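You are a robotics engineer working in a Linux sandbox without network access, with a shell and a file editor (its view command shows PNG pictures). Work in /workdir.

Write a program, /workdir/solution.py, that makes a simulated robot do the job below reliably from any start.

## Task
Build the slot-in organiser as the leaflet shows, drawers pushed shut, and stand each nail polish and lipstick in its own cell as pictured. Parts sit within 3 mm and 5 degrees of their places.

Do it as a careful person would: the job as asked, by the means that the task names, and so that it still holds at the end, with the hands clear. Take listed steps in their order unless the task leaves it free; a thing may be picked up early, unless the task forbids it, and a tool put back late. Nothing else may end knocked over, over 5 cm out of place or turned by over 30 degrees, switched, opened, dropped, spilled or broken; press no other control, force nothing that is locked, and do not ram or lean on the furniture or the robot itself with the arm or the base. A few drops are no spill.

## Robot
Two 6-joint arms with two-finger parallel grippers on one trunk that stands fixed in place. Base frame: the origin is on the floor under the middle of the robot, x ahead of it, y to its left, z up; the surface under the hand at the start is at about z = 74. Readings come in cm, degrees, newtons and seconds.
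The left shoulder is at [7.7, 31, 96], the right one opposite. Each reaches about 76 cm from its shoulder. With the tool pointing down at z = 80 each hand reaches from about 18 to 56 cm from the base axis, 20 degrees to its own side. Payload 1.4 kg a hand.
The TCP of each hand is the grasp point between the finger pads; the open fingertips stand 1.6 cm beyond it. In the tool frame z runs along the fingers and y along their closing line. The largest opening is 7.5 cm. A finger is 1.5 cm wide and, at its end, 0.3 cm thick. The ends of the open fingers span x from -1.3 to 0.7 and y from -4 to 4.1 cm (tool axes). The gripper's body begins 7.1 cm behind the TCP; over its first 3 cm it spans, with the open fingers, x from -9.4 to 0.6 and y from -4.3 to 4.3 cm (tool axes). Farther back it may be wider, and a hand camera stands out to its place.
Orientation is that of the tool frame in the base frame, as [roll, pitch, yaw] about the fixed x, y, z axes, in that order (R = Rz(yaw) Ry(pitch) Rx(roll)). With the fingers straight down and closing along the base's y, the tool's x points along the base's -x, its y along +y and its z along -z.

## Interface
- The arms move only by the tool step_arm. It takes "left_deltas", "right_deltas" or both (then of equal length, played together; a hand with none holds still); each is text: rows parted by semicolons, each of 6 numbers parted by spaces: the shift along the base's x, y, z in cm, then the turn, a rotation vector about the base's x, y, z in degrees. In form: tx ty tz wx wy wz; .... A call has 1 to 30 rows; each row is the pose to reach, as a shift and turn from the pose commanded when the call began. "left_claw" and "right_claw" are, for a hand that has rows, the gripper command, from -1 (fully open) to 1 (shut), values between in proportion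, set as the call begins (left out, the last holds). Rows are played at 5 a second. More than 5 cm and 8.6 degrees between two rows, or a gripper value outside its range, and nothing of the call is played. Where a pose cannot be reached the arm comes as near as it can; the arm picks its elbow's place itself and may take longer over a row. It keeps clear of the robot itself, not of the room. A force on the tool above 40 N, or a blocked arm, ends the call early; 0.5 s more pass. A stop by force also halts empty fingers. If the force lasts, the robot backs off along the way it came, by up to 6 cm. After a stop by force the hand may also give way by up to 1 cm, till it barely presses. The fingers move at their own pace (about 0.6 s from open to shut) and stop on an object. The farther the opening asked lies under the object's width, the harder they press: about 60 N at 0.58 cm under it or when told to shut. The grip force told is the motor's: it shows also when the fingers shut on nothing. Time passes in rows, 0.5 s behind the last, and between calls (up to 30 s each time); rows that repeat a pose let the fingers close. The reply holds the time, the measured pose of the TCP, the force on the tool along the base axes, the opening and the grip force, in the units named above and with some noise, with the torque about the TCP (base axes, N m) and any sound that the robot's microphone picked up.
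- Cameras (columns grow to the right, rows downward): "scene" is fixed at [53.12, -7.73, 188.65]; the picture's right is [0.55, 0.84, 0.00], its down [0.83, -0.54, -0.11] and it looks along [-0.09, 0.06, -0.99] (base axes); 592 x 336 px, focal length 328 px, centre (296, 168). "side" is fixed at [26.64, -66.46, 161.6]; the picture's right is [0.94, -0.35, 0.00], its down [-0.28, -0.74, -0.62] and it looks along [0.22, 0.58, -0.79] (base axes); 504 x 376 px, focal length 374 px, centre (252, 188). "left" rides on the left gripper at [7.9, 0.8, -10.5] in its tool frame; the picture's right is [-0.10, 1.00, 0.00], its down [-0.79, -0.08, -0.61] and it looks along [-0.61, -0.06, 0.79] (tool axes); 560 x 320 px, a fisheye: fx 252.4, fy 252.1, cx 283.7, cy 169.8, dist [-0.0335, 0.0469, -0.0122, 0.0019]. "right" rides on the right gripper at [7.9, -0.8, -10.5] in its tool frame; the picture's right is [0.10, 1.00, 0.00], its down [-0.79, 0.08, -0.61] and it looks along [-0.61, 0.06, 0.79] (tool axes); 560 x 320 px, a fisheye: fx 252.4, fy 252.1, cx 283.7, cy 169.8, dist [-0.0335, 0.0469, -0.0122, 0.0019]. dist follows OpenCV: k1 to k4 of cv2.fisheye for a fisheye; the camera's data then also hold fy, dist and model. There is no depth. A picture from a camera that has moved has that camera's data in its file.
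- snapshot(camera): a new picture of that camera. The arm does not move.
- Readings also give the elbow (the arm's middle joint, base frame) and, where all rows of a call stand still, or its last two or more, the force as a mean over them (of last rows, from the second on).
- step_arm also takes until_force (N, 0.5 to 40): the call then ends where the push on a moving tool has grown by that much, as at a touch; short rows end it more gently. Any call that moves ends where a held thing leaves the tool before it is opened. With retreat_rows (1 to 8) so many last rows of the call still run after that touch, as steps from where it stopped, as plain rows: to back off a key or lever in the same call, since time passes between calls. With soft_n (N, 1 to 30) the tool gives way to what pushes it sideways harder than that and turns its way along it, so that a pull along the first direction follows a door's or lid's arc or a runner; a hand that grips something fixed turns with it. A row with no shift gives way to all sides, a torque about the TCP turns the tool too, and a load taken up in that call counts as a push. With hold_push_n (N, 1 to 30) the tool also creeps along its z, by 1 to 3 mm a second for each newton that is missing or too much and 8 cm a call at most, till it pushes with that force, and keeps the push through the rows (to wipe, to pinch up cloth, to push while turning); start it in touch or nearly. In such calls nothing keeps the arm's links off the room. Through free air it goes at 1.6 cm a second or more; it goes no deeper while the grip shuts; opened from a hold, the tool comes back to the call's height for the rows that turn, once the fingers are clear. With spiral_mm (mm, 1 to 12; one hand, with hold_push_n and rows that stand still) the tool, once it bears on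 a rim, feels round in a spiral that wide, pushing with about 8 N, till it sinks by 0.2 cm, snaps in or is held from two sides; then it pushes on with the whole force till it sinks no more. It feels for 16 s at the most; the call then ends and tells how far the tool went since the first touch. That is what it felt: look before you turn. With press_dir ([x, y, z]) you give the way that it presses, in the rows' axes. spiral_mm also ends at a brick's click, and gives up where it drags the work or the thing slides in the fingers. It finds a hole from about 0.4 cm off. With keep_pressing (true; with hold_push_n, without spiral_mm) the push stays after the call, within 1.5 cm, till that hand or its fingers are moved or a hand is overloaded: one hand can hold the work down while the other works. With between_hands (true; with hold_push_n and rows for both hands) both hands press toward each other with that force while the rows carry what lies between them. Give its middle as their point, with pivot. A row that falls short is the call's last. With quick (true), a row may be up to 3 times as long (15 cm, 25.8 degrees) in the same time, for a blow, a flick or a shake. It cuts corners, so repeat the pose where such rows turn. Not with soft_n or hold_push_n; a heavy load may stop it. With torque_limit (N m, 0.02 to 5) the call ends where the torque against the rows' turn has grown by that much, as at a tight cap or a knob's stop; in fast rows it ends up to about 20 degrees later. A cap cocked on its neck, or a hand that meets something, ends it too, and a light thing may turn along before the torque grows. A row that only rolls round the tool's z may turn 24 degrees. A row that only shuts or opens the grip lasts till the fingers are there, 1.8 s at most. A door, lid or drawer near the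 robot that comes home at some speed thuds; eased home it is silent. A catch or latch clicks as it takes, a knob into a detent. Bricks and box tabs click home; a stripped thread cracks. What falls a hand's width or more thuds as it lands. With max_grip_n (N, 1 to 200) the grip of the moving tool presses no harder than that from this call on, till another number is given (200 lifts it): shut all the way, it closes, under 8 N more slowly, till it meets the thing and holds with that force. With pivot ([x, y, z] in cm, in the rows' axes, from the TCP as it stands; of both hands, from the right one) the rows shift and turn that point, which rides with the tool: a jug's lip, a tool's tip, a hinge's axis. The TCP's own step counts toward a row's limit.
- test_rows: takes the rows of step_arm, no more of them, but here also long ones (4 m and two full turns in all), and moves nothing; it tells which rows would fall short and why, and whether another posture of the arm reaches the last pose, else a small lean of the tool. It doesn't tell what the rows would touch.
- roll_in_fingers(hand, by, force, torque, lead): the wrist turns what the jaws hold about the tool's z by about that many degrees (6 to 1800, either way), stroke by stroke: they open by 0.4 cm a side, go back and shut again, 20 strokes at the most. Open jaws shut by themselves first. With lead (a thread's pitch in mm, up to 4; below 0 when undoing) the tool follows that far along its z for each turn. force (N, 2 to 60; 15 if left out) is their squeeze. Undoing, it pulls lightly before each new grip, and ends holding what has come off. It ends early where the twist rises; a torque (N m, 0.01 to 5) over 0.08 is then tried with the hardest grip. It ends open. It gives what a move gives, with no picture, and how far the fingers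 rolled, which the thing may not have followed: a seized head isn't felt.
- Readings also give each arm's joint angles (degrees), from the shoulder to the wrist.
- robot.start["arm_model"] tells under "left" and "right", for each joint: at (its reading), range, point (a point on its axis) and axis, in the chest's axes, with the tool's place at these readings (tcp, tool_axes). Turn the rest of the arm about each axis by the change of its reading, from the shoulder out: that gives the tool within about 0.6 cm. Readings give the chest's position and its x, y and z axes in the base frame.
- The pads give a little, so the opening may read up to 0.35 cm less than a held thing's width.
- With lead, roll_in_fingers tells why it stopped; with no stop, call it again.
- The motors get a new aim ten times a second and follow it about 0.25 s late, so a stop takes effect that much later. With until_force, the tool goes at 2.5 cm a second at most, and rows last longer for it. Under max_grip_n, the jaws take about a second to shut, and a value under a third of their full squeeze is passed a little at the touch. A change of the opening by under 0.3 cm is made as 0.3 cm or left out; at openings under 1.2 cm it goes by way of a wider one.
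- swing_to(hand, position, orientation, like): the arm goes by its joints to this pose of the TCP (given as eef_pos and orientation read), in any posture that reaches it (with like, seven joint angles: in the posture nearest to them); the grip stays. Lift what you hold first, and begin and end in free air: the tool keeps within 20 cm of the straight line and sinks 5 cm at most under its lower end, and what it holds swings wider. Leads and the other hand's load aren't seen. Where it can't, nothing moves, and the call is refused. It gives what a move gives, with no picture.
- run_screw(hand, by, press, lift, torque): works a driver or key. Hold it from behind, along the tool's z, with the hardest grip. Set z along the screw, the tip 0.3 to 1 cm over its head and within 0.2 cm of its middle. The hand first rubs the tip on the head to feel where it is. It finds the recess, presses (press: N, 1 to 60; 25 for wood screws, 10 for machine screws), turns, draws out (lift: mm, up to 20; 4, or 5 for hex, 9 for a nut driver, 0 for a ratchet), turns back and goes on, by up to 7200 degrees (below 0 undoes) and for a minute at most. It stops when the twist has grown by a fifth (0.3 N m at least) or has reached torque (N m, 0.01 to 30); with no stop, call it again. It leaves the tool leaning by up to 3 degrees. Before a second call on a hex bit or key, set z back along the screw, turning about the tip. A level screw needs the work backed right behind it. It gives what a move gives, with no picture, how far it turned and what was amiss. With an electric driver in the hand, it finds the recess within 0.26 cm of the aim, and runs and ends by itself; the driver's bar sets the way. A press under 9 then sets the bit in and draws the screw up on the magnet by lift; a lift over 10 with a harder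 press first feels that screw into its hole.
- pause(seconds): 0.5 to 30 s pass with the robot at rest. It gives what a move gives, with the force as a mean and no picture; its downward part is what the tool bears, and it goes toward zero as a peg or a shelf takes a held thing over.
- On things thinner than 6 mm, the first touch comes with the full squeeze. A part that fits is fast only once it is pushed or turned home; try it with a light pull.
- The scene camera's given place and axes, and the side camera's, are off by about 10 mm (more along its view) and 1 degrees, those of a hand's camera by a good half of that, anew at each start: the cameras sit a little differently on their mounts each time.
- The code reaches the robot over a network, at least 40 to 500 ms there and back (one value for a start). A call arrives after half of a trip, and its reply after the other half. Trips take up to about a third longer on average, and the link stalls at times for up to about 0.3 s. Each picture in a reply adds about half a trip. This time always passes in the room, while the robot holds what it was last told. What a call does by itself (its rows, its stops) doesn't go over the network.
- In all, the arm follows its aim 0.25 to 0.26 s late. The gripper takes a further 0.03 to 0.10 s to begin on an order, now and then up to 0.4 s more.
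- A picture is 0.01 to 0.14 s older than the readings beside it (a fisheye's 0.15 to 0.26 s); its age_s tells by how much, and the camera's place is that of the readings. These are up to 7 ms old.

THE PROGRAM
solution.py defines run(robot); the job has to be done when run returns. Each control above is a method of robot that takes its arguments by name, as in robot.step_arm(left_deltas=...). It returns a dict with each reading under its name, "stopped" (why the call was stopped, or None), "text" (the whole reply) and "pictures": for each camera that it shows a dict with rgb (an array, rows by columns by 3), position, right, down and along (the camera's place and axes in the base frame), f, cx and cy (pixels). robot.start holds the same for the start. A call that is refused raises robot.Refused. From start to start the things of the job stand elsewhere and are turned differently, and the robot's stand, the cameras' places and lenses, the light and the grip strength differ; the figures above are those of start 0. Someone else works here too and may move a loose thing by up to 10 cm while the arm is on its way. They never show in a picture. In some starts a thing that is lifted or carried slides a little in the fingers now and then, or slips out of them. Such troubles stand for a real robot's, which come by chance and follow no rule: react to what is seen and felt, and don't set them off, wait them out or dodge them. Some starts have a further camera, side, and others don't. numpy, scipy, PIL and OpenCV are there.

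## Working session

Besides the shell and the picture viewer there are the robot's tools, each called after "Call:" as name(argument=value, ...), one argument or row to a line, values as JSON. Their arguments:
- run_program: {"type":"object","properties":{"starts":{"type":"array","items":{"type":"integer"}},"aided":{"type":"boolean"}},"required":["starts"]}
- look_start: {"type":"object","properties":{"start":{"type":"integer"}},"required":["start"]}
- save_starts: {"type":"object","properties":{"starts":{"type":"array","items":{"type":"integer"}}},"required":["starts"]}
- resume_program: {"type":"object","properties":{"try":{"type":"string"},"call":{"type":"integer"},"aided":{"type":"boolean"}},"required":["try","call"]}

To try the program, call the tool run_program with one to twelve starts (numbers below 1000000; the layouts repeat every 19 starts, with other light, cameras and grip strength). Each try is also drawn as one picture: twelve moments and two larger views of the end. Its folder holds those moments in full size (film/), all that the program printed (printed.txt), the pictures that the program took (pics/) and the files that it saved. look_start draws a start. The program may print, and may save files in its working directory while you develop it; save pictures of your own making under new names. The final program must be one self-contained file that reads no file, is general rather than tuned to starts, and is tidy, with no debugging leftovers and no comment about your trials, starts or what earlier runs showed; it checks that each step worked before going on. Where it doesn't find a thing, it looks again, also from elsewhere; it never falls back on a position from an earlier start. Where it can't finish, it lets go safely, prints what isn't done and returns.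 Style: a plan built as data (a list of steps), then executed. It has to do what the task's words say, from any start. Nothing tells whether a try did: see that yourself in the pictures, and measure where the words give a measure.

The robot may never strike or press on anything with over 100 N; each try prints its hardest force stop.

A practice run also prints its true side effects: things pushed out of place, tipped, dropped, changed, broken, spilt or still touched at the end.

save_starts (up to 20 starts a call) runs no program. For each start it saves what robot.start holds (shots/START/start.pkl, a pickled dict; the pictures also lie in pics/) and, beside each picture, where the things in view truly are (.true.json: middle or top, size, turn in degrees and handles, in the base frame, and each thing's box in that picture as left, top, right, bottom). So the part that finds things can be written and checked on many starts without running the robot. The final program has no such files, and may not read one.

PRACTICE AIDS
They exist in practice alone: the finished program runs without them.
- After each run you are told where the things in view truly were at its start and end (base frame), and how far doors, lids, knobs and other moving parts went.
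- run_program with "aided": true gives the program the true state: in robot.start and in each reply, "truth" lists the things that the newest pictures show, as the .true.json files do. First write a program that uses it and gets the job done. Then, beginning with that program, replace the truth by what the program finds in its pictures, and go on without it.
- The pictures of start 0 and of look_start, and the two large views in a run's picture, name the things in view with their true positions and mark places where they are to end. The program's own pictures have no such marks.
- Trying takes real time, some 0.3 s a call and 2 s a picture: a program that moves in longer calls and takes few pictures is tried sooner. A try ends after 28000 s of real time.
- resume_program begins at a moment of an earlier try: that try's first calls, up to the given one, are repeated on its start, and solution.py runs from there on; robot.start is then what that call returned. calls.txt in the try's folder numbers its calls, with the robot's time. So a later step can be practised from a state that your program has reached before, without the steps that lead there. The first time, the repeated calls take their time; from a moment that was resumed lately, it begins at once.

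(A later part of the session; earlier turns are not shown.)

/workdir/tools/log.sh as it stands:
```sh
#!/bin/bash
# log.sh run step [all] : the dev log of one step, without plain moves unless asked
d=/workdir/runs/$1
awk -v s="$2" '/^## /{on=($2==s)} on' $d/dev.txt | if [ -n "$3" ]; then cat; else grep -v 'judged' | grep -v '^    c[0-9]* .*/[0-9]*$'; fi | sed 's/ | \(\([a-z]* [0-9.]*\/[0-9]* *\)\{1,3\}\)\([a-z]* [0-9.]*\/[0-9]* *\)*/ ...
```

```bash
cd /workdir; cat tools/final.py; cat src/80_strokes.py; bash tools/log.sh 046_start90 23 | grep -v stroke | head -50
```

```text
"""final.py run... : true offsets of the parts from their places, from the last truths of an aided run"""
import sys
runs=sys.argv[1:]
exec(open('/workdir/tools/st.py').read())
for run in runs:
    L=load('/workdir/runs/'+run); tag=sorted(int(os.path.basename(p)[6:-4]) for p in glob.glob('/workdir/runs/%s/state_[0-9]*.txt'%run))[-1]
    w=state(run,str(tag)); last={}
    for x in L:
        if len(x)>2 and isinstance(x[2],dict):
            for t in truth_list(x[2]):
                if 'centre' in t: last[t['name']]=t
    d=last['top deck']; D=flat(*d['centre'][:2],0,d['yaw'])
    if abs(wrap(d['yaw']-yaw_of(w['deck'].T)))>90: D=D@turn(z=180)
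    out=[]
    for n in POLISHES+LIPSTICKS:
        t=last.get(n.replace(' polish',' nail polish'))
        if not t: out.append('%s (%+.0f,%+.0f)'%(n[:3],*10*(w[n].at[:3,3]-PLACES[n][1][:3,3])[:2])); continue
        e=(apply(inv(D),t['centre'])-PLACES[n][1][:3,3])[:2]
        m=(w[n].at[:3,3]-PLACES[n][1][:3,3])[:2] if w[n].on else [9,9]
        out.append('%s %+.0f,%+.0f(%+.0f,%+.0f)'%(n[:3],*10*e,*10*np.array(m)))
    print(run,tag,' '.join(out))


# ----------------------------------------------------------------------------------------------
# How each part is worked into its place. Poses, pushes (N) and spots are in the axes of that place.
# ----------------------------------------------------------------------------------------------

# The part goes to a pose and pushes there at one of its spots, while it is shaken by so much along and about its
# axes; afterwards that spot has to lie under a height. The first stroke of each list is in free air and is lined up
# by sight.
Stroke = collections.namedtuple("Stroke", "at push spot rows shake under",
                                defaults=((0, 0, 0), (0, 0, 0), 5, (0, 0, 0, 0, 0, 0), np.inf))


def back_panel_strokes(end, face):
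    """A lower corner finds the groove, slides to its end, and the rest of the edge follows it down."""
    corner = np.array([10.1 * end, 0.3 * face, 0])
    tilted, pitched = about(corner, (-6 * face, 4 * end, 0)), about(corner, (0, 4 * end, 0))
    return [Stroke(shift(-0.45 * end, -0.3 * face, 1.5) @ tilted),
            Stroke(shift(-0.45 * end, -0.3 * face, 0.7) @ tilted, (0, 0, -1.2), corner),
            Stroke(shift(-0.45 * end, 0.15 * face, 0.4) @ tilted, (0, 0.8 * face, -1.2), corner, 8),
            Stroke(shift(-0.2 * end, 0, 0.1) @ pitched, (0.8 * end, 0, -1.2), corner, 6, under=0.55),
            Stroke(shift(0.1 * end, 0, 0) @ about(corner, (0, 2.6 * end, 0)), (1.0 * end, 0, -1.5), corner, 6),
            Stroke(shift(0.1 * end, 0, 0), (1.0 * end, 0, -3), (0, 0, 0), 12, (0, 0, 0, 2, 0, 1)),
            Stroke(np.eye(4), (0, 0, -5), (0, 0, 0), 10, (0.1, 0, 0, 1, 0, 0.5))]


def side_panel_strokes(end, face):
    """The panel's body finds the back panel's slot, sinks to its floor, and slides forward till its own slot drops
    over the back panel."""
    joint = np.array([GROOVE_Y - SIDE_Y, 0, 0])
    edge = np.array([2.6, 0.3 * face, 0])
    rolled, pitched = about(edge, (-6 * face, 0, 0)), about(joint, (0, 8, 0))
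    return [Stroke(shift(1.0, -0.3 * face, 6.7) @ rolled),
            Stroke(shift(1.0, -0.3 * face, 6.0) @ rolled, (0, 0, -1.0), edge),
            Stroke(shift(1.0, 0.15 * face, 5.8) @ rolled, (0, 1.2 * face, -1.0), edge, 8),
            Stroke(shift(1.0, 0, 5.3), (0, 0, -1.0), edge, 10, (0, 0.15, 0, 1.5, 0, 1), under=5.7),
            Stroke(shift(0.9, 0, 2.9) @ pitched, (0, 0, -0.8), joint, 8, under=3.4),
            Stroke(shift(-0.35, 0, 2.8) @ pitched, (-0.8, 0, -0.8), joint, 14),
            Stroke(shift(0, 0, 2.3), (0, 0, -1.0), joint, 14, (0.1, 0.15, 0, 1.5, 0, 0), under=2.7),
            Stroke(shift(0, 0, 0.7), (0, 0, -1.2), (0, 0, 0), 10, (0, 0, 0, 1, 1, 0), under=1.3),
            Stroke(np.eye(4), (0, 0, -1.2), (0, 0, 0), 24, (0.15, 0, 0, 1, 1, 2.5)),
            Stroke(np.eye(4), (0, 0, -5), (0, 0, 0), 8, (0, 0, 0, 0.7, 0.7, 0.5))]


def deck_strokes(end, face):
    """The front tips of the side panels find their grooves one after the other, and the grooves' ends; then the
    deck comes down on the back panel."""
    tip, front = np.array([GROOVE_X * end, -4.4, 0]), np.array([0, -4.4, 0])
    tilted, pitched = about(tip, (4, 4 * end, 0)), about(front, (4, 0, 0))
    return [Stroke(shift(0.3 * end, -0.5, 1.3) @ tilted),
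            Stroke(shift(0.3 * end, -0.5, 0.45) @ tilted, (0, 0, -1.2), tip),
            Stroke(shift(-0.25 * end, -0.5, 0.3) @ tilted, (-1.2 * end, 0, -1.2), tip, 10),
            Stroke(shift(0, -0.5, 0.15) @ pitched, (0, 0, -1.5), front, 20, (0.2, 0, 0, 0, 0, 0)),
            Stroke(shift(0, 0.1, 0.1) @ pitched, (0, 1.2, -1.2), front, 10),
            Stroke(np.eye(4), (0, 0.5, -2), (0, 2, 0), 24, (0, 0.2, 0, 0, 0, 0.7)),
            Stroke(np.eye(4), (0, 0, -5), (0, 1, 0), 10, (0.1, 0.1, 0, 1, 0.7, 0.4))]


def long_divider_strokes(end, face):
    """One end dips into the well and finds its notch from inside; then the other end is shaken into its own."""
    tip = np.array([8.85 * end, 0, 0])
    pitched = about(tip, (0, 6 * end, 0))
    return [Stroke(shift(-0.8 * end, 0, 3.0) @ pitched),
            Stroke(shift(-0.8 * end, 0, 1.4) @ pitched),
            Stroke(shift(0.05 * end, 0, 1.4) @ pitched, (1.2 * end, 0, 0), tip + UP, 20, (0, 0.3, 0, 0, 0, 0)),
            Stroke(shift(0.05 * end, 0, 1.4), (1.5 * end, 0, -1), tip, 24, (0, 0, 0, 0, 0, 2)),
            Stroke(np.eye(4), (0, 0, -1.5), (0, 0, 0), 10, (0, 0, 0, 2, 1, 0.5)),
            Stroke(np.eye(4), (0, 0, -5), (0, 0, 0), 6)]


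def short_divider_strokes(end, face):
    """The divider's body finds the long divider's slot; one end dips and finds its notch, and the other follows."""
    edge, tip = np.array([0.9 * end, 0.2 * face, 0]), np.array([4.15 * end, 0, 0])
    rolled, pitched = about(edge, (-7 * face, 0, 0)), about(edge, (0, 8 * end, 0))
    return [Stroke(shift(-0.9 * end, -0.2 * face, 3.7) @ rolled),
            Stroke(shift(-0.9 * end, -0.2 * face, 2.9) @ rolled, (0, 0, -1.2), edge),
            Stroke(shift(-0.9 * end, 0.15 * face, 2.7) @ rolled, (0, 1.2 * face, -1.2), edge, 8),
            Stroke(shift(-0.9 * end, 0, 2.1) @ pitched, (0, 0, -1.2), edge, 10, (0, 0.15, 0, 1.5, 0, 1), under=2.7),
            Stroke(shift(0, 0, 2.1) @ pitched, (1.2 * end, 0, 0), tip + UP, 20, (0, 0, 0, 0, 0, 3)),
            Stroke(shift(0, 0, 1.3), (1.0 * end, 0, -1.2), (0, 0, 0), 14, (0, 0, 0, 1.5, 0, 1.5)),
            Stroke(shift(0, 0, 0.5), (0, 0, -1.2), (0, 0, 0), 16, (0.2, 0, 0, 1.5, 1.5, 0)),
            Stroke(np.eye(4), (0, 0, -5), (0, 0, 0), 8, (0, 0, 0, 1, 1, 1))]


def drawer_strokes(end, face):
    """The drawer's rear edge is set on the base's lip under the deck; one corner leads into the bay and finds its
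    side; then the drawer slides in as far as the fingers allow."""
    heel, corner = np.array([0, 4.9, 0]), np.array([4.1 * end, 4.9, 0])
    raised, askew = about(heel, (9, 0, 0)), about(corner, (0, 0, 5 * end))
    return [Stroke(shift(0, -11, 0.6)),
            Stroke(shift(-0.35 * end, -8.55, 0.6) @ raised, (0, 0.2, 0), heel, 10),
            Stroke(shift(-0.35 * end, -8.5, 0.05) @ raised, (0, 0.3, -0.6), heel),
            Stroke(shift(-0.35 * end, -8.3, -0.05) @ askew, (0, 0.2, -0.6), heel, 6),
            Stroke(shift(-0.35 * end, -7.65, -0.05) @ askew, (0, 0.3, -0.5), heel),
            Stroke(shift(0.15 * end, -7.65, -0.05) @ askew, (0.8 * end, 0.2, -0.5), corner, 6),
            Stroke(shift(0.1 * end, -7.3, -0.05), (0.6 * end, 0.5, -0.5), heel, 14, (0.2, 0, 0, 0, 0, 0)),
            Stroke(shift(0, -6.0, 0), (0, 0.5, -0.3), heel, 10, (0.15, 0, 0, 0, 0, 1)),
            Stroke(shift(0, -3.2, 0), (0, 0.5, 0), heel, 12, (0, 0, 0, 0, 0, 1))]


def bottle_strokes(end, face):
    """The bottle is pressed only once it is down: a push in free air would swing the soft wrist aside."""
    return [Stroke(shift(z=3.8)), Stroke(shift(z=0.6), rows=7), Stroke(shift(z=-0.05), rows=6),
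            Stroke(np.eye(4), (0, 0, -1.2), rows=3)]


STROKES = {BACK: back_panel_strokes, SIDE: side_panel_strokes, DECK: deck_strokes, LONG: long_divider_strokes,
           SHORT: short_divider_strokes, DRAWER: drawer_strokes,
           **{SHAPES[name]: bottle_strokes for name in POLISHES + LIPSTICKS}}


def variants(shape):
    """The lists of strokes for a part, with either end and either face leading."""
    ends = (1, -1) if isinstance(shape, Solid) else (1,)
    faces = (1,) if shape in (DECK, LONG, DRAWER) else ends
    return [STROKES[shape](end, face) for end in ends for face in faces]


def courses(shape):
    return [[stroke.at for stroke in strokes] for strokes in variants(shape)]


def stations(shape):
    """A rough course: where a part is, untilted, at the first and at the last of its strokes."""
    strokes = STROKES[shape](0, 0)
    return [[pose(strokes[0].at[:3, 3]), strokes[-1].at]]


def place_on_base(name):
    parent, at = PLACES[name]
    return at if parent == "base" else place_on_base(parent) @ at
## 23 fit_in purple lipstick 0
  SEIZE left ways 0 cost 3.4 [0.0 0.0 5.2] tool tilt 15
  L677 0.1s l[-0.27 -0.12 -0.42 0.4 0.8 -0.5] | purlip 0.88/26 rac 0.96/59
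  L680 0.1s l[-0.24 0.20 0.10 0.4 0.2 0.1] | purlip 0.98/36 rac 0.85/64
  L690 0.5s l[-0.91 0.34 0.40 1.7 -1.2 0.5] r[-0.10 -0.16 0.00 0.0 -0.1 0.7] | purlip 0.53/54 dec 0.91/384 londiv 0.95/84 grip[0.21 0.02 -0.36 0.2 2.7 0.0]
  L693 0.4s l[0.05 -0.12 -0.01 -0.2 -0.1 -0.0] r[0.08 -0.01 -0.04 -0.0 -0.1 0.0] | purlip 0.56/52 dec 0.90/302 middiv 0.96/51 grip[-0.01 -0.01 -0.03 -0.0 0.2 -0.0]
  L696 0.4s l[0.05 -0.02 0.02 -0.1 -0.1 -0.1] r[-0.00 0.02 -0.02 -0.0 0.0 0.0] | purlip 0.58/53 dec 0.90/300 middiv 0.97/51 grip[-0.03 -0.00 -0.00 -0.0 0.3 -0.0]
  L699 0.4s l[0.07 -0.03 0.01 0.0 -0.0 -0.1] r[0.01 0.04 -0.02 0.0 0.0 0.0] | purlip 0.59/53 dec 0.89/295 middiv 0.97/50 grip[-0.01 -0.00 -0.00 -0.0 0.1 -0.0]
  L705 0.4s l[-0.03 -0.04 0.03 -0.0 0.2 -0.1] r[0.03 -0.01 -0.01 -0.0 -0.0 0.1] | purlip 0.54/42 dec 0.92/324 middiv 0.97/61 grip[-0.40 0.01 -0.00 -0.1 -0.1 -0.0]
  L711 0.4s l[-0.01 -0.02 0.02 0.0 0.1 -0.0] r[0.01 -0.02 -0.01 -0.0 0.0 0.0] | purlip 0.58/43 dec 0.91/333 middiv 0.99/60 grip[-0.01 -0.00 -0.00 -0.0 0.0 -0.0]
  L717 0.4s l[-0.03 0.01 -0.01 -0.1 -0.0 0.0] r[0.02 -0.02 -0.01 0.0 -0.1 0.0] | purlip 0.48/48 dec 0.91/325 middiv 0.97/62 grip[-0.06 0.01 -0.00 -0.0 0.3 0.0]
  L723 0.4s l[0.00 -0.04 -0.07 0.2 -0.0 0.0] r[0.00 0.00 -0.00 0.0 0.1 -0.0] | purlip 0.39/49 dec 0.92/325 middiv 0.97/61 grip[0.13 -0.01 0.00 0.1 -0.1 0.0]
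  L723w 0.5s l[0.01 -0.06 -0.10 0.3 -0.1 0.1] r[-0.07 0.03 -0.04 0.1 0.1 -0.0] | purlip 0.43/47 dec 0.92/323 middiv 0.97/61 grip[0.44 -0.01 0.01 0.1 -2.6 -0.0]
  L729 0.4s l[0.02 0.07 0.06 -0.2 -0.0 -0.0] r[-0.01 0.00 -0.01 -0.0 -0.1 0.0] | purlip 0.51/45 dec 0.93/326 middiv 0.97/61 grip[0.01 0.00 -0.00 -0.0 0.1 0.0]
   misfit 2.00 [-0.46 0.00 -0.04 -0.3 0.5 -0.3]
FAILED the purple lipstick did not go home
== f23_0 call 731 cpu 93
## 23 fit_in purple lipstick 1
  L732 0.0s r[0.00 0.00 0.00 0.0 0.0 0.0] | 
  L732w 0.0s r[0.00 0.00 0.00 0.0 0.0 0.0] | 
  L733 0.2s l[-0.12 0.07 0.03 0.1 0.1 0.1] | purlip 0.58/43 blupol 0.86/34 pinlip 0.73/41 grip[0.41 -0.01 -0.02 -0.2 -3.0 0.0]
  L737 0.4s l[0.03 0.02 -0.01 0.0 -0.0 0.1] r[-0.24 0.37 0.18 -0.8 0.2 -1.0] | purlip 0.65/68 dec 0.90/373 middiv 0.98/48 grip[0.10 -0.01 -0.03 -0.1 -0.7 0.0]
  L740 0.4s l[-0.01 -0.02 0.02 0.1 -0.0 0.1] r[-0.01 -0.01 -0.01 -0.0 0.0 -0.1] | purlip 0.61/68 dec 0.93/363 middiv 0.98/50 grip[0.01 0.00 -0.08 0.2 0.0 0.0]
  L746 0.4s l[-0.03 -0.02 -0.05 -0.0 -0.1 0.0] r[0.01 -0.00 -0.01 0.1 0.0 -0.0] | purlip 0.54/54 dec 0.94/363 middiv 0.99/61 grip[-0.13 0.02 -0.00 -0.0 0.3 -0.0]
  L752 0.4s l[-0.02 -0.03 0.04 0.1 -0.0 0.0] r[0.01 -0.00 -0.01 0.0 -0.0 -0.1] | purlip 0.61/49 dec 0.96/377 middiv 0.99/60 grip[-0.01 -0.00 -0.00 0.0 0.4 0.0]
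  L758 0.4s l[0.05 0.01 0.00 -0.0 0.0 -0.0] r[-0.01 0.03 -0.02 0.0 -0.0 -0.0] | purlip 0.53/55 dec 0.96/375 middiv 1.00/60 grip[-0.06 0.01 -0.00 0.0 0.3 0.0]
  L764 0.4s l[-0.05 0.02 -0.02 -0.1 -0.0 0.0] r[0.00 -0.02 0.01 0.1 -0.0 0.0] | purlip 0.53/52 dec 0.97/371 middiv 0.98/60 grip[-0.06 0.00 -0.00 0.0 0.4 0.0]
  L770 0.5s l[0.01 -0.00 0.01 0.0 0.0 0.0] r[0.00 0.00 -0.00 -0.0 -0.0 -0.0] | purlip 0.52/55 dec 0.96/367 middiv 1.00/61 grip[-0.05 0.01 -0.00 0.1 0.4 0.0]
   misfit 1.46 [-0.31 0.12 0.02 -0.1 0.4 0.5]
FAILED the purple lipstick did not go home
== f23_1 call 772 cpu 97
## 23 fit_in purple lipstick 2
  L773 0.2s r[-0.01 0.01 0.00 0.0 0.0 -0.0] | grepol 0.84/39 blupol 0.93/23 dec 0.92/140 
  L774 0.2s l[0.00 0.09 0.05 0.1 0.1 -0.0] | purlip 0.64/41 blupol 0.82/36 pinlip 0.62/47 grip[0.25 -0.02 -0.25 0.0 -1.2 0.0]
  L779 0.4s l[0.04 -0.02 -0.03 -0.1 0.0 -0.1] r[0.03 0.02 0.02 -0.1 0.0 0.1] | purlip 0.68/65 dec 0.92/374 middiv 0.97/48 grip[0.06 -0.02 -0.05 -0.1 -0.3 0.0]
  L782 0.4s l[-0.00 0.00 -0.02 0.1 0.0 -0.0] r[-0.00 -0.00 0.01 -0.0 0.0 0.0] | purlip 0.66/65 dec 0.94/352 middiv 0.98/50 grip[0.00 -0.01 0.02 -0.0 -0.1 -0.0]
  L785 0.4s l[-0.00 -0.00 -0.00 0.0 0.0 0.0] r[0.00 0.00 0.01 0.0 0.0 0.0] | purlip 0.63/67 dec 0.94/354 middiv 0.97/50 grip[-0.00 -0.00 0.02 -0.0 -0.0 -0.0]
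  L788 0.4s l[0.00 0.00 -0.00 -0.0 -0.0 0.0] r[-0.00 0.00 0.00 -0.0 0.0 -0.0] | purlip 0.64/65 dec 0.93/353 middiv 0.97/50 grip[0.00 -0.00 0.00 -0.0 -0.0 -0.0]
  L794 0.4s l[-0.01 -0.06 0.02 -0.0 -0.1 -0.0] r[0.01 0.00 -0.02 0.0 0.0 -0.0] | purlip 0.51/57 dec 0.95/379 middiv 1.00/63 grip[-0.11 0.03 -0.00 -0.0 0.2 0.0]
  L800 0.4s l[0.00 -0.01 0.01 0.0 -0.0 0.0] r[0.00 0.01 -0.01 0.0 -0.0 -0.0] | purlip 0.54/54 dec 0.97/360 middiv 1.00/61 grip[-0.06 0.01 -0.00 0.1 0.3 -0.0]
  L806 0.4s l[0.03 -0.01 -0.01 0.0 0.0 -0.0] r[-0.00 0.01 -0.01 -0.0 0.0 -0.0] | purlip 0.51/56 dec 0.97/359 middiv 1.00/61 grip[-0.04 0.01 -0.00 0.1 0.4 0.0]
  L812 0.4s l[-0.12 0.04 -0.04 -0.0 -0.1 0.1] r[0.00 -0.05 0.02 0.1 -0.1 -0.0] | purlip 0.48/58 dec 0.96/366 middiv 0.99/64 grip[-0.03 0.00 -0.00 0.0 0.3 0.0]
  L818 0.4s l[0.02 -0.00 0.03 0.0 0.0 0.0] r[-0.02 -0.00 -0.01 -0.1 0.0 -0.1] | purlip 0.54/54 dec 0.96/370 middiv 1.00/63 grip[-0.02 0.01 -0.00 0.0 0.2 0.0]
   misfit 1.23 [-0.34 0.13 -0.02 -0.0 0.5 0.1]
FAILED the purple lipstick did not go home
== f23_2 call 820 cpu 102
## 23 fit_in purple lipstick 3
  L821 0.2s r[-0.01 -0.01 0.00 -0.0 0.0 -0.0] | grepol 0.85/38 blupol 0.87/22 dec 0.92/141 
  L823 0.2s l[0.05 0.10 0.03 -0.0 0.1 -0.1] | purlip 0.52/45 blupol 0.83/35 pinlip 0.62/48 grip[-0.25 -0.00 -0.68 0.3 5.3 0.0]
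  L827 0.5s l[-0.02 0.00 -0.11 -0.3 0.1 -0.2] r[0.07 -0.25 0.02 0.3 0.1 1.2] | purlip 0.61/55 dec 0.89/313 middiv 0.92/49 grip[0.36 -0.04 0.83 -0.6 -6.8 0.0]
```

```bash
cd /workdir; cat tools/rel2.py; python3 tools/rel2.py runs/044_start* runs/043_start* 2>&1 | grep -i "red\|lip" | head -40; sed -n '/^class Round/,/^class \|^def /p' src/30_shapes.py; grep -n "LIPSTICK\|lipstick" src/30_shapes.py
```

```text
import sys,re,numpy as np,collections
R=collections.defaultdict(list)
for d in sys.argv[1:]:
    L=open(d+'/dev.txt').read().split('\n')
    for i,l in enumerate(L):
        if l.startswith('## '): name=' '.join(l.split()[3:5]); n=0
        m=re.search(r'tool tilt (\d+)',l)
        if m: tilt=int(m[1])
        if l.startswith('   misfit') and ('pol' in name or 'red' in name):
            m=re.match(r' +truth \w+ err\[(.*?)\] yaw (\S+)/\S+ tilt (\S+)/(\S+) dec err\[(.*?)\]',L[i-1])
            if not m: continue
            e=np.array(m[1].split(),float)-np.array(m[5].split(),float); y=np.radians(float(m[2])); c,s=np.cos(y),np.sin(y)
            R[name.split()[1],'held' if 'grip' in L[i-2] else 'free',tilt>15].append([c*e[0]+s*e[1],-s*e[0]+c*e[1],e[2],float(m[3]),float(m[4]),e[0],e[1]])
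np.set_printoptions(precision=2,suppress=True)
for k in sorted(R): print(k,len(R[k]),'bx by z tilt truetilt wx wy',np.mean(R[k],0),np.std(R[k],0)[:3])
('lipstick', 'free', False) 19 bx by z tilt truetilt wx wy [-0.11  0.01 -0.01  0.31  0.   -0.06  0.03] [0.05 0.05 0.03]
('lipstick', 'free', True) 5 bx by z tilt truetilt wx wy [-0.02  0.   -0.04  0.2   0.   -0.01  0.02] [0.1  0.05 0.02]
('lipstick', 'held', False) 18 bx by z tilt truetilt wx wy [-0.06  0.04 -0.03  0.69  1.22  0.01  0.06] [0.11 0.06 0.06]
('lipstick', 'held', True) 6 bx by z tilt truetilt wx wy [ 0.02  0.04 -0.03  0.82  1.5   0.04  0.01] [0.05 0.05 0.03]
class Round:
    """A stack of upright cylinders, each given as (radius, z from, z to, whether it has the part's colour), on a
    foot of its own radius."""

    def __init__(self, material, foot, *drums):
        self.material, self.foot, self.drums = material, foot, drums
        self.boxes = np.array([slab(2 * r, 2 * r, z0, z1) for r, z0, z1, _ in drums])
        self.hull = np.array([self.boxes[:, 0].min(0), self.boxes[:, 1].max(0)])
        radius, z0, z1, _ = drums[0]
        self.skin = np.array([(radius * math.cos(a), radius * math.sin(a), z)
                              for a in np.arange(12) * math.pi / 6 for z in (z0, z1)])

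    def outline(self, eye):
        """As for a solid: the two flanks of each cylinder, the rim of its top and the near rim of the foot.
        The near rim of a black cap does not show."""
        pieces, bearing, far = [], math.atan2(eye[1], eye[0]), math.hypot(eye[0], eye[1])
        for radius, z0, z1, coloured in self.drums:
            seen = math.acos(min(1.0, radius / max(far, 1e-6)))
            for angle in (bearing - seen, bearing + seen) if seen else ():
                out = np.array([math.cos(angle), math.sin(angle), 0])
                pieces += [np.r_[radius * out + z * UP, UP, out, -out, not coloured]
                           for z in np.arange(z0 + 0.15, z1 - 0.1, 0.2)]
            for angle in np.arange(0, 2 * math.pi, 0.2 / radius):
                out = np.array([math.cos(angle), math.sin(angle), 0])
                near = bool(abs(wrap((angle - bearing) / RAD)) * RAD < seen)
                top, foot = (radius * out + z1 * UP, out + UP), (self.foot * out + 0.05 * UP, out - UP)
                for point, way in [top] * (coloured or not near) + [foot] * (coloured and near):
                    pieces.append(np.r_[point, np.cross(UP, out), way, -out, not coloured])
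        pieces = np.array(pieces).reshape(-1, 13)
        return (*np.split(pieces[:, :12], 4, axis=1), np.where(pieces[:, 12], CAP, OUTER))

    def hides(self, eye, points):
        """As for a solid; the rounded foot hides nothing."""
        way, hidden = points - eye, np.zeros(len(points), bool)
        a, b = (way[:, :2] ** 2).sum(1) + 1e-12, way[:, :2] @ eye[:2]
        rise = np.where(np.abs(way[:, 2]) < 1e-9, 1e-9, way[:, 2])
        for radius, z0, z1, _ in self.drums:
            z0 = max(z0, 1.0)
            root = np.sqrt(np.maximum(b * b - a * (eye[:2] @ eye[:2] - radius**2), 0))
            low, high = (z0 - eye[2]) / rise, (z1 - eye[2]) / rise
            enter = np.maximum((-b - root) / a, np.minimum(low, high))
            leave = np.minimum((-b + root) / a, np.maximum(low, high))
            hidden |= (enter < leave) & (enter < 1) & (leave > 0)
        return hidden


BASE_TOP, GROOVE_FLOOR, GROOVE_X, GROOVE_Y, SIDE_Y, SLOT = 1.6, 0.8, 8.9, 3.7, 0.1, 0.65
DECK_FLOOR, DECK_TOP, CELL_X, NOTCH = 1.0, 3.4, 4.4, 0.46


def grooves(z0, z1):
173:POLISH, LIPSTICK = [1.35, (1.5, 0, 3.43, True), (0.73, 4.5, 7.95, False)], [1.02, (1.09, 0, 7.4, True)]
193:LIPSTICKS = [colour + " lipstick" for colour in ("red", "pink", "purple", "orange")]
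198:          **{name: Round(name.split()[0], *LIPSTICK) for name in LIPSTICKS}}
213:          **{name: ("deck", shift(x, -CELL_Y, DECK_FLOOR)) for name, x in zip(LIPSTICKS, CELLS)}}
```

```bash
cd /workdir; sed -n '/L699 /,/L729 /p' runs/046_start90/dev.txt | cut -c1-130
```

```text
  L699 0.4s l[0.07 -0.03 0.01 0.0 -0.0 -0.1] r[0.01 0.04 -0.02 0.0 0.0 0.0] | purlip 0.59/53 dec 0.89/295 middiv 0.97/50 londiv 0.
    c700 t1324 l n8 at[37.5 -7.2 89.4] off[-0.03 -0.18 0.05 -0.0 -0.2 -0.2] F[-1 -1 -0] w2.13/50
   stroke spot [0.18 0.04 0.65] want [0.00 0.00 0.60] rot [0.2 -0.0 -0.2] want [0.0 0.0 0.0]
    c701 t1326 l n7 at[37.6 -7.1 88.8] off[0.01 -0.13 0.03 0.2 -0.1 -0.2] F[0 -0 0] w2.13/50
   stroke spot [0.09 0.05 -0.02] want [0.00 0.00 -0.05] rot [0.1 0.3 -0.2] want [0.0 0.0 0.0]
    c702 t1327 l n4 at[37.4 -6.9 88.3] off[-0.20 0.10 -0.49 0.4 0.8 -0.1] F[0 -0 1] w2.13/50
   stroke spot [-0.07 -0.32 -0.49] want [0.00 0.00 0.00] rot [-0.8 0.2 -0.1] want [0.0 0.0 0.0]
    c703 t1328 l n3 at[37.2 -7.0 88.3] off[-0.12 -0.13 0.02 0.2 -0.0 -0.2] F[-1 1 0] w2.13/50
  L705 0.4s l[-0.03 -0.04 0.03 -0.0 0.2 -0.1] r[0.03 -0.01 -0.01 -0.0 -0.0 0.1] | purlip 0.54/42 dec 0.92/324 middiv 0.97/61 londi
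    c706 t1331 l n8 at[37.4 -7.2 88.8] off[-0.11 0.01 -0.17 0.5 0.1 0.2] F[1 0 -1] w2.13/50
   stroke spot [-0.04 -0.13 0.43] want [0.00 0.00 0.60] rot [-0.2 0.5 0.2] want [0.0 0.0 0.0]
    c707 t1333 l n7 at[37.4 -7.4 88.3] off[-0.10 -0.21 0.01 0.2 -0.1 0.2] F[-0 0 1] w2.13/50
   stroke spot [0.20 -0.03 -0.04] want [0.00 0.00 -0.05] rot [0.1 0.2 0.2] want [0.0 0.0 0.0]
    c708 t1335 l n4 at[37.4 -7.3 88.3] off[-0.06 -0.13 -0.08 0.1 -0.2 0.2] F[0 -0 2] w2.13/50
   stroke spot [0.12 -0.01 -0.08] want [0.00 0.00 0.00] rot [0.1 0.1 0.2] want [0.0 0.0 0.0]
    c709 t1336 l n3 at[37.4 -7.4 88.3] off[-0.03 -0.05 0.08 0.2 -0.3 -0.1] F[-0 2 -1] w2.13/50
  L711 0.4s l[-0.01 -0.02 0.02 0.0 0.1 -0.0] r[0.01 -0.02 -0.01 -0.0 0.0 0.0] | purlip 0.58/43 dec 0.91/333 middiv 0.99/60 londiv 
    c712 t1339 l n8 at[37.2 -7.1 88.7] off[-0.14 0.04 -0.25 0.5 0.0 -0.1] F[0 0 -1] w2.13/50
   stroke spot [-0.06 -0.15 0.35] want [0.00 0.00 0.60] rot [-0.1 0.5 -0.1] want [0.0 0.0 0.0]
    c713 t1341 l n7 at[37.3 -7.2 88.3] off[-0.07 -0.09 -0.03 0.1 -0.2 -0.1] F[0 -1 0] w2.13/50
   stroke spot [0.09 -0.02 -0.08] want [0.00 0.00 -0.05] rot [0.2 0.1 -0.1] want [0.0 0.0 0.0]
    c714 t1342 l n4 at[37.2 -7.2 88.3] off[-0.10 -0.08 -0.11 0.1 0.2 -0.3] F[0 1 0] w2.13/50
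   stroke spot [0.09 -0.10 -0.12] want [0.00 0.00 0.00] rot [-0.2 0.1 -0.4] want [0.0 0.0 0.0]
    c715 t1344 l n3 at[37.2 -7.2 88.3] off[-0.04 -0.06 0.05 0.3 0.1 -0.1] F[-0 2 -0] w2.13/50
  L717 0.4s l[-0.03 0.01 -0.01 -0.1 -0.0 0.0] r[0.02 -0.02 -0.01 0.0 -0.1 0.0] | purlip 0.48/48 dec 0.91/325 middiv 0.97/62 londiv
    c718 t1346 l n8 at[37.2 -7.1 88.9] off[-0.15 -0.01 -0.05 0.3 0.0 -0.1] F[-0 -0 -2] w2.13/49
   stroke spot [0.01 -0.15 0.55] want [0.00 0.00 0.60] rot [-0.1 0.3 -0.1] want [0.0 0.0 0.0]
    c719 t1348 l n7 at[37.4 -7.2 88.5] off[-0.01 -0.18 0.23 -0.2 -0.2 -0.1] F[0 -0 -1] w2.13/50
   stroke spot [0.19 0.06 0.18] want [0.00 0.00 -0.05] rot [0.3 -0.2 -0.1] want [0.0 0.0 0.0]
    c720 t1350 l n4 at[37.3 -7.1 88.3] off[-0.11 -0.07 -0.03 -0.2 0.2 -0.1] F[-1 0 1] w2.13/51
   stroke spot [0.12 -0.11 -0.03] want [0.00 0.00 0.00] rot [-0.2 -0.2 -0.1] want [0.0 0.0 0.0]
    c721 t1351 l n3 at[37.2 -7.4 88.6] off[-0.06 -0.32 0.29 -0.2 -0.2 -0.2] F[4 -4 -1] w2.13/50
  L723 0.4s l[0.00 -0.04 -0.07 0.2 -0.0 0.0] r[0.00 0.00 -0.00 0.0 0.1 -0.0] | purlip 0.39/49 dec 0.92/325 middiv 0.97/61 londiv 0
  L723w 0.5s l[0.01 -0.06 -0.10 0.3 -0.1 0.1] r[-0.07 0.03 -0.04 0.1 0.1 -0.0] | purlip 0.43/47 dec 0.92/323 middiv 0.97/61 londiv
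    c724 t1355 l n8 at[37.3 -6.9 89.0] off[-0.09 -0.05 -0.08 0.3 0.1 -0.2] F[1 1 -1] w2.13/50
   stroke spot [0.04 -0.10 0.52] want [0.00 0.00 0.60] rot [-0.2 0.3 -0.2] want [0.0 0.0 0.0]
    c725 t1357 l n7 at[37.4 -7.0 88.4] off[-0.04 -0.06 -0.04 0.2 -0.1 -0.2] F[-0 2 -0] w2.13/49
   stroke spot [0.04 -0.01 -0.09] want [0.00 0.00 -0.05] rot [0.1 0.2 -0.2] want [0.0 0.0 0.0]
    c726 t1358 l n4 at[37.3 -6.9 88.3] off[-0.11 -0.00 -0.19 0.4 0.0 -0.2] F[-0 0 1] w2.13/50
   stroke spot [-0.02 -0.12 -0.19] want [0.00 0.00 0.00] rot [-0.1 0.4 -0.2] want [0.0 0.0 0.0]
    c727 t1360 l n3 at[37.3 -7.0 88.2] off[0.01 -0.07 -0.03 0.3 -0.3 -0.2] F[-2 4 -1] w2.13/50
  L729 0.4s l[0.02 0.07 0.06 -0.2 -0.0 -0.0] r[-0.01 0.00 -0.01 -0.0 -0.1 0.0] | purlip 0.51/45 dec 0.93/326 middiv 0.97/61 londiv
```

View /workdir/runs/046_start90/L0711.jpg

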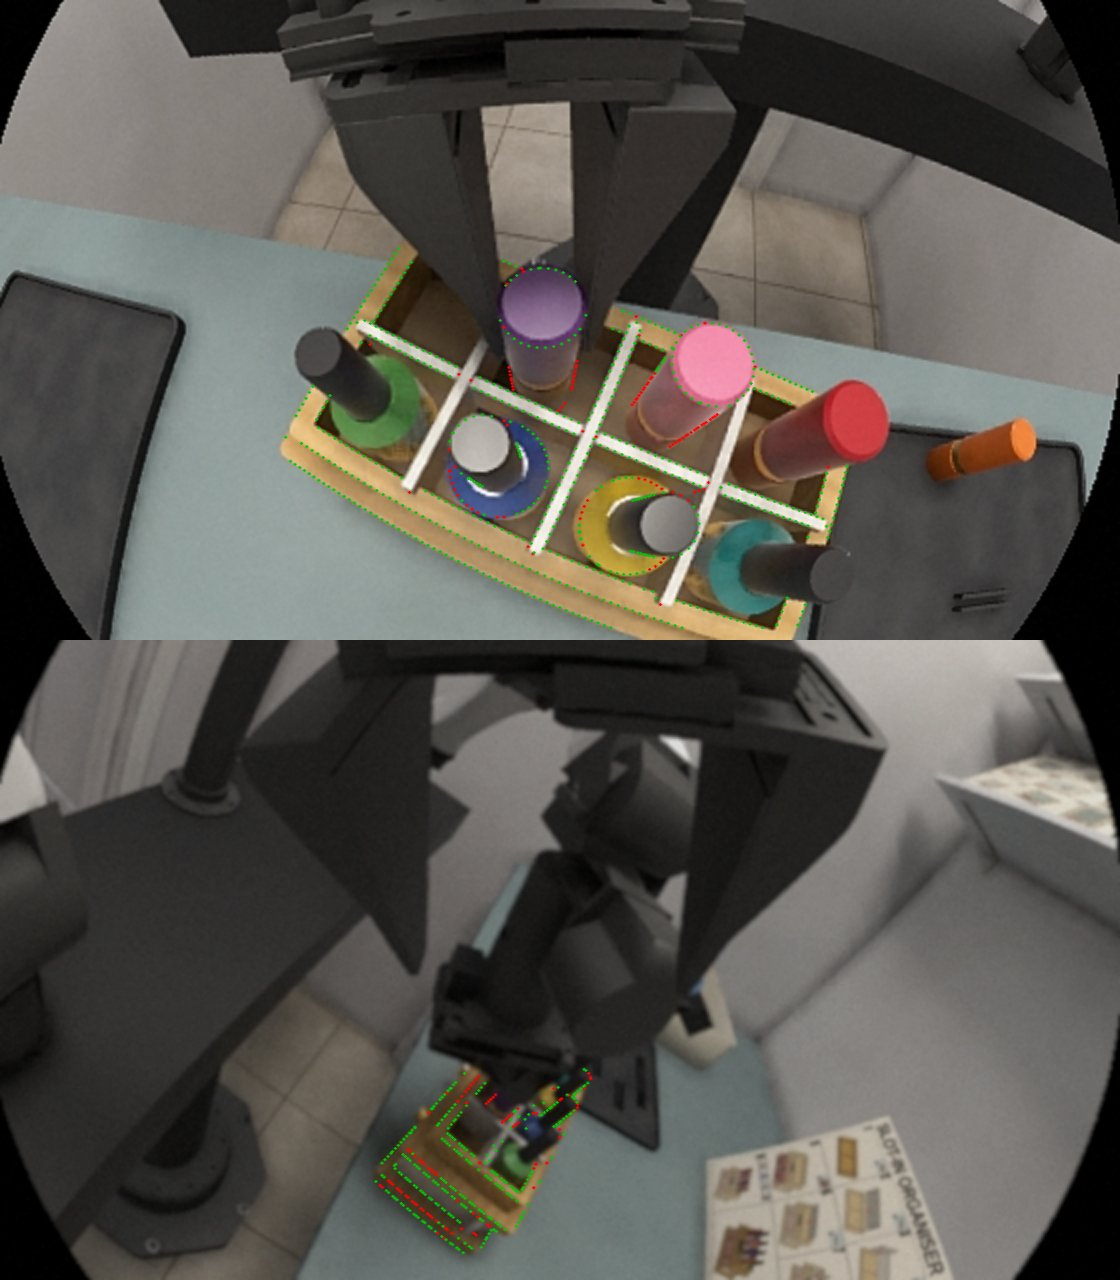

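```bash
cd /workdir; bash tools/log.sh 046_start89 8 all | cut -c1-150 | sed -n '1,62p' | grep -v "^    c.* l n"; echo; bash tools/log.sh 046_start99 6 all | cut -c1-170 | head -24
```

```text
## 8 fit_in first drawer 0
  SEIZE right ways 0 cost 4.2 [0.0 -3.2 3.1] tool tilt 10
    c258 t609 r n19 at[48.9 -42.1 85.0] off[0.09 0.11 -0.01 -0.2 -0.1 0.3] F[1 0 0] w1.96/0
  L259 0.2s r[-0.23 -0.10 0.09 -0.3 -0.4 -0.2] | firdra 0.90/161 tra 0.92/41 grepol 0.76/71 
    c260 t611 r n2 at[48.9 -42.1 85.0] off[0.08 0.09 -0.01 -0.1 -0.1 0.2] F[2 0 -0] w2.76/0
    c261 t614 r n9 at[48.8 -42.0 81.0] off[0.07 0.11 -0.06 0.1 -0.0 0.3] F[0 1 0] w2.76/0
  L262 0.2s r[0.15 0.07 -0.04 0.2 0.1 0.2] | firdra 0.89/171 tra 0.88/35 grepol 0.72/94 
    c263 t617 r n8 at[48.8 -41.6 79.1] off[-0.02 -0.04 0.14 -0.0 -0.3 0.2] F[0 0 2] w2.76/0
    c264 t619 r n4 at[48.5 -41.5 79.2] off[-0.28 0.01 0.18 0.1 0.5 0.1] F[-1 -0 1] w0.20/58
    c265 t622 r n9 at[48.3 -41.5 80.7] off[-0.23 -0.02 -0.32 -0.0 0.5 -0.1] F[-1 -0 -1] w0.20/58
    c267 t633 r n27 at[39.4 4.1 87.3] off[0.02 0.04 -0.13 0.1 0.1 0.1] F[-1 -2 -1] w0.20/57
  L270 0.3s r[-0.11 0.20 0.25 -0.1 0.4 0.0] l[-0.59 -0.50 -0.17 0.2 -0.6 0.1] | firdra 0.93/205 bas 0.71/95 dec 0.84/251 grip[0.03 -0.02 0.00 -0.2 0.4
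  L270w 0.6s r[-0.17 0.19 0.26 -0.1 0.5 -0.0] l[-0.65 -0.61 -0.27 0.1 -0.6 -0.1] | firdra 0.92/210 bas 0.70/95 dec 0.84/251 grip[0.04 -0.04 0.03 -0.5 
    c271 t644 r n16 at[39.7 4.0 82.4] off[0.48 0.16 1.16 0.2 -1.2 -0.2] F[2 3 4] w0.20/58
  L273 0.3s r[0.00 -0.09 0.00 0.3 -0.0 -0.0] l[0.03 0.03 0.02 0.0 -0.0 0.2] | firdra 0.95/209 bas 0.70/68 dec 0.82/286 grip[0.00 0.00 0.01 0.1 0.0 -0.
    c274 t647 r n4 at[39.8 4.1 82.2] off[0.65 0.11 1.02 0.8 -2.3 -0.2] F[2 0 5] w0.20/58
  L276 0.2s r[-0.01 -0.04 -0.03 0.2 -0.0 -0.0] l[0.02 -0.00 -0.02 -0.0 -0.0 0.1] | firdra 0.94/208 bas 0.73/68 dec 0.84/281 grip[0.00 0.00 0.01 0.1 0.
  L276w 0.4s r[-0.01 -0.05 -0.03 0.2 -0.1 -0.0] l[0.09 -0.03 -0.08 -0.0 -0.1 0.3] | firdra 0.94/208 bas 0.71/67 dec 0.83/281 grip[-0.00 0.02 -0.01 0.3
    c277 t651 r n4 at[39.1 3.7 80.8] off[0.03 -0.33 -0.38 -0.3 -1.1 -0.2] F[1 -1 -0] w0.20/58
  L279 0.3s r[-0.00 -0.04 0.05 -0.1 0.0 0.0] l[0.03 0.01 -0.01 0.1 -0.0 0.1] | firdra 0.92/205 bas 0.69/72 dec 0.87/280 grip[-0.00 0.00 -0.00 0.1 -0.0
  L279w 0.4s r[-0.01 -0.04 0.05 -0.1 0.1 0.0] l[0.12 -0.35 -0.07 -0.6 -0.1 0.2] | firdra 0.91/206 bas 0.69/71 dec 0.87/279 grip[-0.01 0.02 -0.02 0.3 -
    c280 t656 r n11 at[39.6 2.9 80.1] off[-0.48 0.38 0.15 0.7 -0.2 0.1] F[-0 2 3] w0.20/58
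   stroke spot [0.37 -9.19 0.69] want [0.35 -8.55 0.60] rot [8.6 0.6 0.1] want [9.0 0.0 0.0]
    c281 t658 r n6 at[39.6 2.9 80.0] off[-0.50 0.39 0.66 0.8 -0.3 0.1] F[-1 -1 4] w0.20/58
   stroke spot [0.37 -9.15 0.65] want [0.35 -8.50 0.05] rot [8.6 0.7 0.1] want [9.0 0.0 0.0]
    c282 t660 r n7 at[40.2 2.6 80.2] off[-0.78 0.03 -0.42 -0.4 0.6 0.2] F[-1 -1 -0] w0.20/58
   stroke spot [0.91 -9.24 -0.48] want [0.33 -8.66 -0.05] rot [-0.1 -0.7 -4.8] want [0.0 0.0 -5.0]
    c283 t662 r n6 at[40.4 2.5 80.2] off[-1.03 0.41 -0.40 0.2 0.8 0.3] F[-2 1 0] w0.20/58
   stroke spot [0.76 -9.08 -0.54] want [0.33 -8.01 -0.05] rot [-0.7 -0.5 -4.6] want [0.0 0.0 -5.0]
    c284 t664 r n3 at[40.1 2.8 80.2] off[-0.28 0.24 0.00 0.7 -0.5 -0.1] F[4 4 -0] w0.20/58
    c285 t666 r n8 at[39.0 3.8 80.1] off[-0.04 -0.09 -0.08 -0.1 -1.1 -0.1] F[1 0 -1] w0.20/58
FAILED the first drawer did not slip in
== f8_0 call 285 cpu 52
## 8 fit_in first drawer 1
  L286 0.2s l[0.04 0.02 0.04 0.0 -0.0 0.1] | redlip 1.00/53 middiv 0.97/34 rac 0.55/46 
  L287 0.2s r[0.01 -0.00 -0.00 0.1 -0.0 -0.1] | firdra 0.95/181 rigdiv 0.83/11 rac 0.72/55 grip[-0.01 0.02 -0.02 0.3 0.0 -0.0]
    c289 t674 r n4 at[39.0 3.8 81.5] off[-0.07 -0.29 -0.20 -0.7 -0.4 -0.2] F[-1 -2 -0] w0.20/58
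  L292 0.4s r[-0.00 0.04 0.03 -0.1 0.0 0.0] l[-0.21 0.03 0.15 -0.1 -0.1 0.0] | firdra 0.90/207 bas 0.69/58 dec 0.87/294 grip[0.00 -0.00 -0.01 -0.0 -0.
    c293 t682 r n4 at[39.1 3.8 81.1] off[-0.04 -0.19 -0.17 -0.5 -0.4 -0.2] F[0 -1 -1] w0.20/58
  L295 0.3s r[0.01 -0.00 0.00 -0.0 0.0 -0.0] l[0.01 -0.01 -0.00 -0.0 -0.0 0.0] | firdra 0.88/207 bas 0.63/58 dec 0.88/285 grip[-0.00 0.00 -0.00 0.0 0.
    c296 t686 r n11 at[40.0 2.8 80.1] off[-0.20 0.33 0.13 0.4 0.1 0.2] F[0 -0 2] w0.20/58
   stroke spot [0.22 -8.95 0.67] want [0.35 -8.55 0.60] rot [8.7 0.2 0.2] want [9.0 0.0 0.0]
    c297 t688 r n6 at[39.9 2.8 80.1] off[-0.25 0.36 0.64 0.5 -0.2 0.2] F[-0 1 5] w0.20/58
   stroke spot [0.22 -8.95 0.65] want [0.35 -8.50 0.05] rot [8.7 0.5 0.1] want [9.0 0.0 0.0]
    c298 t691 r n7 at[40.5 2.7 80.2] off[-0.56 0.10 -0.44 -0.1 0.8 0.3] F[-1 -2 1] w0.20/58
   stroke spot [0.67 -9.16 -0.55] want [0.33 -8.66 -0.05] rot [-0.4 -0.7 -4.7] want [0.0 0.0 -5.0]
    c299 t693 r n6 at[40.6 2.6 80.3] off[-0.87 0.51 -0.39 0.2 1.1 0.5] F[-2 0 2] w0.20/58
   stroke spot [0.58 -9.06 -0.56] want [0.33 -8.01 -0.05] rot [-0.9 -0.7 -4.4] want [0.0 0.0 -5.0]
    c300 t694 r n3 at[40.4 2.9 80.2] off[-0.26 0.25 -0.02 0.2 0.1 0.0] F[1 1 -1] w0.20/58
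    c301 t697 r n8 at[39.3 4.0 80.2] off[0.03 0.03 -0.02 -0.2 -0.5 -0.1] F[0 -0 1] w0.20/58
FAILED the first drawer did not slip in
== f8_1 call 301 cpu 53
## 8 fit_in first drawer 2
  L302 0.1s l[0.09 -0.07 -0.07 -0.1 0.0 0.1] | redlip 0.94/51 middiv 0.83/51 lefdiv 0.93/66 
  L303 0.2s r[0.00 -0.02 -0.01 -0.0 -0.0 -0.0] | firdra 0.96/182 rigdiv 0.82/14 rac 0.61/55 grip[-0.00 0.01 0.01 0.1 0.1 -0.0]
    c304 t700 r n4 at[39.0 3.6 81.0] off[-0.12 -0.38 -0.66 -0.9 0.3 -0.2] F[-0 -0 -2] w0.20/58
  L307 0.4s r[0.01 0.02 0.07 -0.1 0.0 0.1] l[0.05 0.10 -0.20 -0.6 -0.1 0.0] | firdra 0.95/207 bas 0.64/77 bacpan 0.67/4 grip[0.01 -0.03 0.00 -0.3 0.0 

## 6 fit_in right side 0
  SEIZE left ways 0 cost 4.9 [-2.5 0.0 4.0] tool tilt 30
    c172 t412 l n19 at[54.2 26.3 86.4] off[0.03 -0.03 0.04 0.2 -0.2 0.2] F[-2 -0 -0] w1.80/0
  L173 0.2s l[-0.17 -0.01 -0.47 0.6 0.1 -0.5] | rigsid 0.52/38 rac 0.89/45 londiv 0.53/69 
  L173w 0.3s l[-0.16 -0.01 -0.49 0.5 0.1 -0.5] | rigsid 0.52/38 rac 0.89/45 londiv 0.53/69 
FAILED the right side is not where it was
== f6_0 call 173 cpu 59
## 6 fit_in right side 1
    c174 t416 l n13 at[36.7 35.3 95.7] off[-0.04 -0.04 -0.01 -0.2 -0.2 -0.1] F[0 0 1] w1.80/0
    c175 t418 l n2 at[36.7 35.3 95.8] off[-0.04 0.04 0.07 0.2 -0.4 -0.1] F[-0 -0 1] w7.42/0
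  find rack 0.77 [50.1 27.4 74.0] yaw 92 tilt 0
  L176 0.2s l[-0.04 -0.07 -0.17 -0.6 -0.8 -0.1] | rac 0.98/67 rigsid 0.56/15 londiv 0.60/26 
  L176 0.2s l[0.09 0.49 0.26 -1.0 -0.6 -0.9] | rac 0.98/67 rigsid 0.56/15 londiv 0.62/26 
  SEIZE left ways 0 cost 5.0 [-2.5 0.0 4.0] tool tilt 30
    c177 t423 l n13 at[54.7 26.5 86.1] off[-0.02 0.04 0.00 0.1 0.1 0.3] F[-1 0 0] w7.42/0
  L178 0.2s l[0.15 0.46 -0.36 0.1 0.1 -0.6] | rigsid 0.54/42 rac 0.88/44 londiv 0.53/78 
  L178w 0.4s l[0.19 0.48 -0.40 0.1 0.2 -0.6] | rigsid 0.55/42 rac 0.88/44 londiv 0.54/78 
FAILED the right side is not where it was
== f6_1 call 178 cpu 61
## 6 fit_in right side 2
    c179 t428 l n16 at[46.2 17.8 100.2] off[0.07 -0.04 -0.06 -0.3 0.1 -0.0] F[1 -0 0] w7.42/0
  L180 0.2s l[-0.38 -0.28 0.15 -1.7 -0.5 0.0] | londiv 0.60/38 rac 0.92/66 rigdiv 0.58/18 
     judged 0.51 c [51.4 42.6 77.8] tilt 45
     judged 0.49 c [51.2 42.0 78.8] tilt 47
```

```bash
cd /workdir; bash tools/log.sh 046_start98 17 all | cut -c1-220 | head -24; bash tools/log.sh 046_start98 6 all | cut -c1-150 | grep -B8 FAILED
```

```text
## 17 fit_in teal polish 0
  SEIZE right ways 0 cost 2.0 [0.0 0.0 5.8] tool tilt 15
    c371 t783 l n25 at[20.9 42.5 103.3] off[-0.04 -0.06 0.28 0.5 -0.1 0.1] F[0 -0 0] w1.60/0
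    c372 t787 r n30 at[26.7 -24.0 89.8] off[0.00 0.00 0.00 0.0 0.0 0.0] F[-0 -1 -1] w7.40/0 right hand out of reach, approached as far as the arm can: row 14 (row 14: the arm would meet the robot's bo
FAILED the right arm could not go on
== f17_0 call 372 cpu 55
## 17 fit_in teal polish 1
    c373 t789 r n8 at[26.5 -24.1 91.8] off[-0.18 -0.07 -0.03 0.1 1.2 -0.8] F[-1 -0 -1] w7.40/0
  L375 0.2s r[-0.08 0.16 -0.07 -0.6 -1.1 1.1] | teapol 0.91/46 dec 0.92/160 yelpol 1.00/46 
  SEIZE right ways 0 cost 2.0 [0.0 0.0 5.8] tool tilt 15
    c376 t792 r n20 at[26.6 -24.1 91.6] off[0.00 0.00 0.00 0.0 0.0 0.0] F[0 -0 -1] w7.40/0 right hand out of reach, approached as far as the arm can: row 3 (row 3: the arm would meet the robot's body;
FAILED the right arm could not go on
== f17_1 call 376 cpu 55
## 17 fit_in teal polish 2
    c377 t794 r n8 at[26.4 -24.0 93.4] off[-0.16 0.05 -0.19 0.2 0.6 -0.4] F[1 0 1] w7.40/0
  L379 0.2s r[-0.06 -0.00 0.03 0.1 -0.0 -0.0] | teapol 0.94/42 dec 0.92/166 yelpol 1.00/39 
  SEIZE right ways 0 cost 2.0 [0.0 0.0 5.8] tool tilt 15
    c380 t800 r n19 at[28.7 -25.5 87.8] off[-0.10 -0.03 -0.18 -0.2 0.3 -0.0] F[-1 -0 1] w7.40/0
  L381 0.2s r[-0.11 0.37 -0.01 -2.0 -0.7 1.1] | teapol 0.90/60 tra 0.85/49 yelpol 0.98/44 
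    c382 t802 r n4 at[28.7 -25.6 87.8] off[-0.09 -0.07 -0.17 -0.2 0.3 -0.0] F[1 -0 0] w3.60/0
    c383 t805 r n9 at[28.6 -26.1 84.0] off[-0.04 -0.04 -0.03 0.1 0.0 -0.1] F[-1 -0 -0] w3.60/0
  L384 0.2s r[0.02 0.05 0.05 0.1 -0.2 -0.0] | teapol 0.90/73 tra 0.82/41 yelpol 1.00/16 
    c385 t808 r n9 at[28.7 -26.8 81.1] off[-0.09 -0.03 -0.05 -0.2 0.3 -0.0] F[-0 1 0] w3.60/0
    c386 t810 r n4 at[28.8 -26.8 81.1] off[-0.04 0.00 -0.05 -0.2 0.2 0.0] F[0 0 1] w1.44/54
    c111 t239 l n9 at[36.8 -14.4 83.7] off[-0.21 0.06 0.10 0.1 0.1 0.3] F[-1 1 1] w0.50/55
   stroke spot [0.68 0.02 3.00] want [0.90 0.00 2.90] rot [0.0 8.1 0.3] want [0.0 8.0 0.0]
    c112 t243 l n15 at[35.8 -14.3 83.7] off[0.04 -0.17 0.19 -0.4 -0.2 0.0] F[0 -0 0] w0.50/55
   stroke spot [-0.23 -0.19 3.02] want [-0.35 0.00 2.80] rot [-0.3 7.7 0.0] want [0.0 8.0 0.0]
    c113 t246 l n15 at[35.7 -14.2 82.9] off[0.29 -0.14 0.51 -0.4 -0.9 0.3] F[-3 4 2] w0.50/55
   stroke spot [0.41 -0.04 2.89] want [0.00 0.00 2.30] rot [-0.1 -1.0 0.3] want [0.0 0.0 0.0]
    c114 t248 l n3 at[35.6 -14.2 83.0] off[-0.11 -0.04 0.11 -0.0 -0.1 0.1] F[-1 1 -1] w0.50/55
    c115 t251 l n12 at[35.4 -14.1 86.4] off[-0.17 0.10 -0.39 0.4 0.3 0.0] F[-1 1 -1] w0.50/55
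FAILED the right side did not slip in
```

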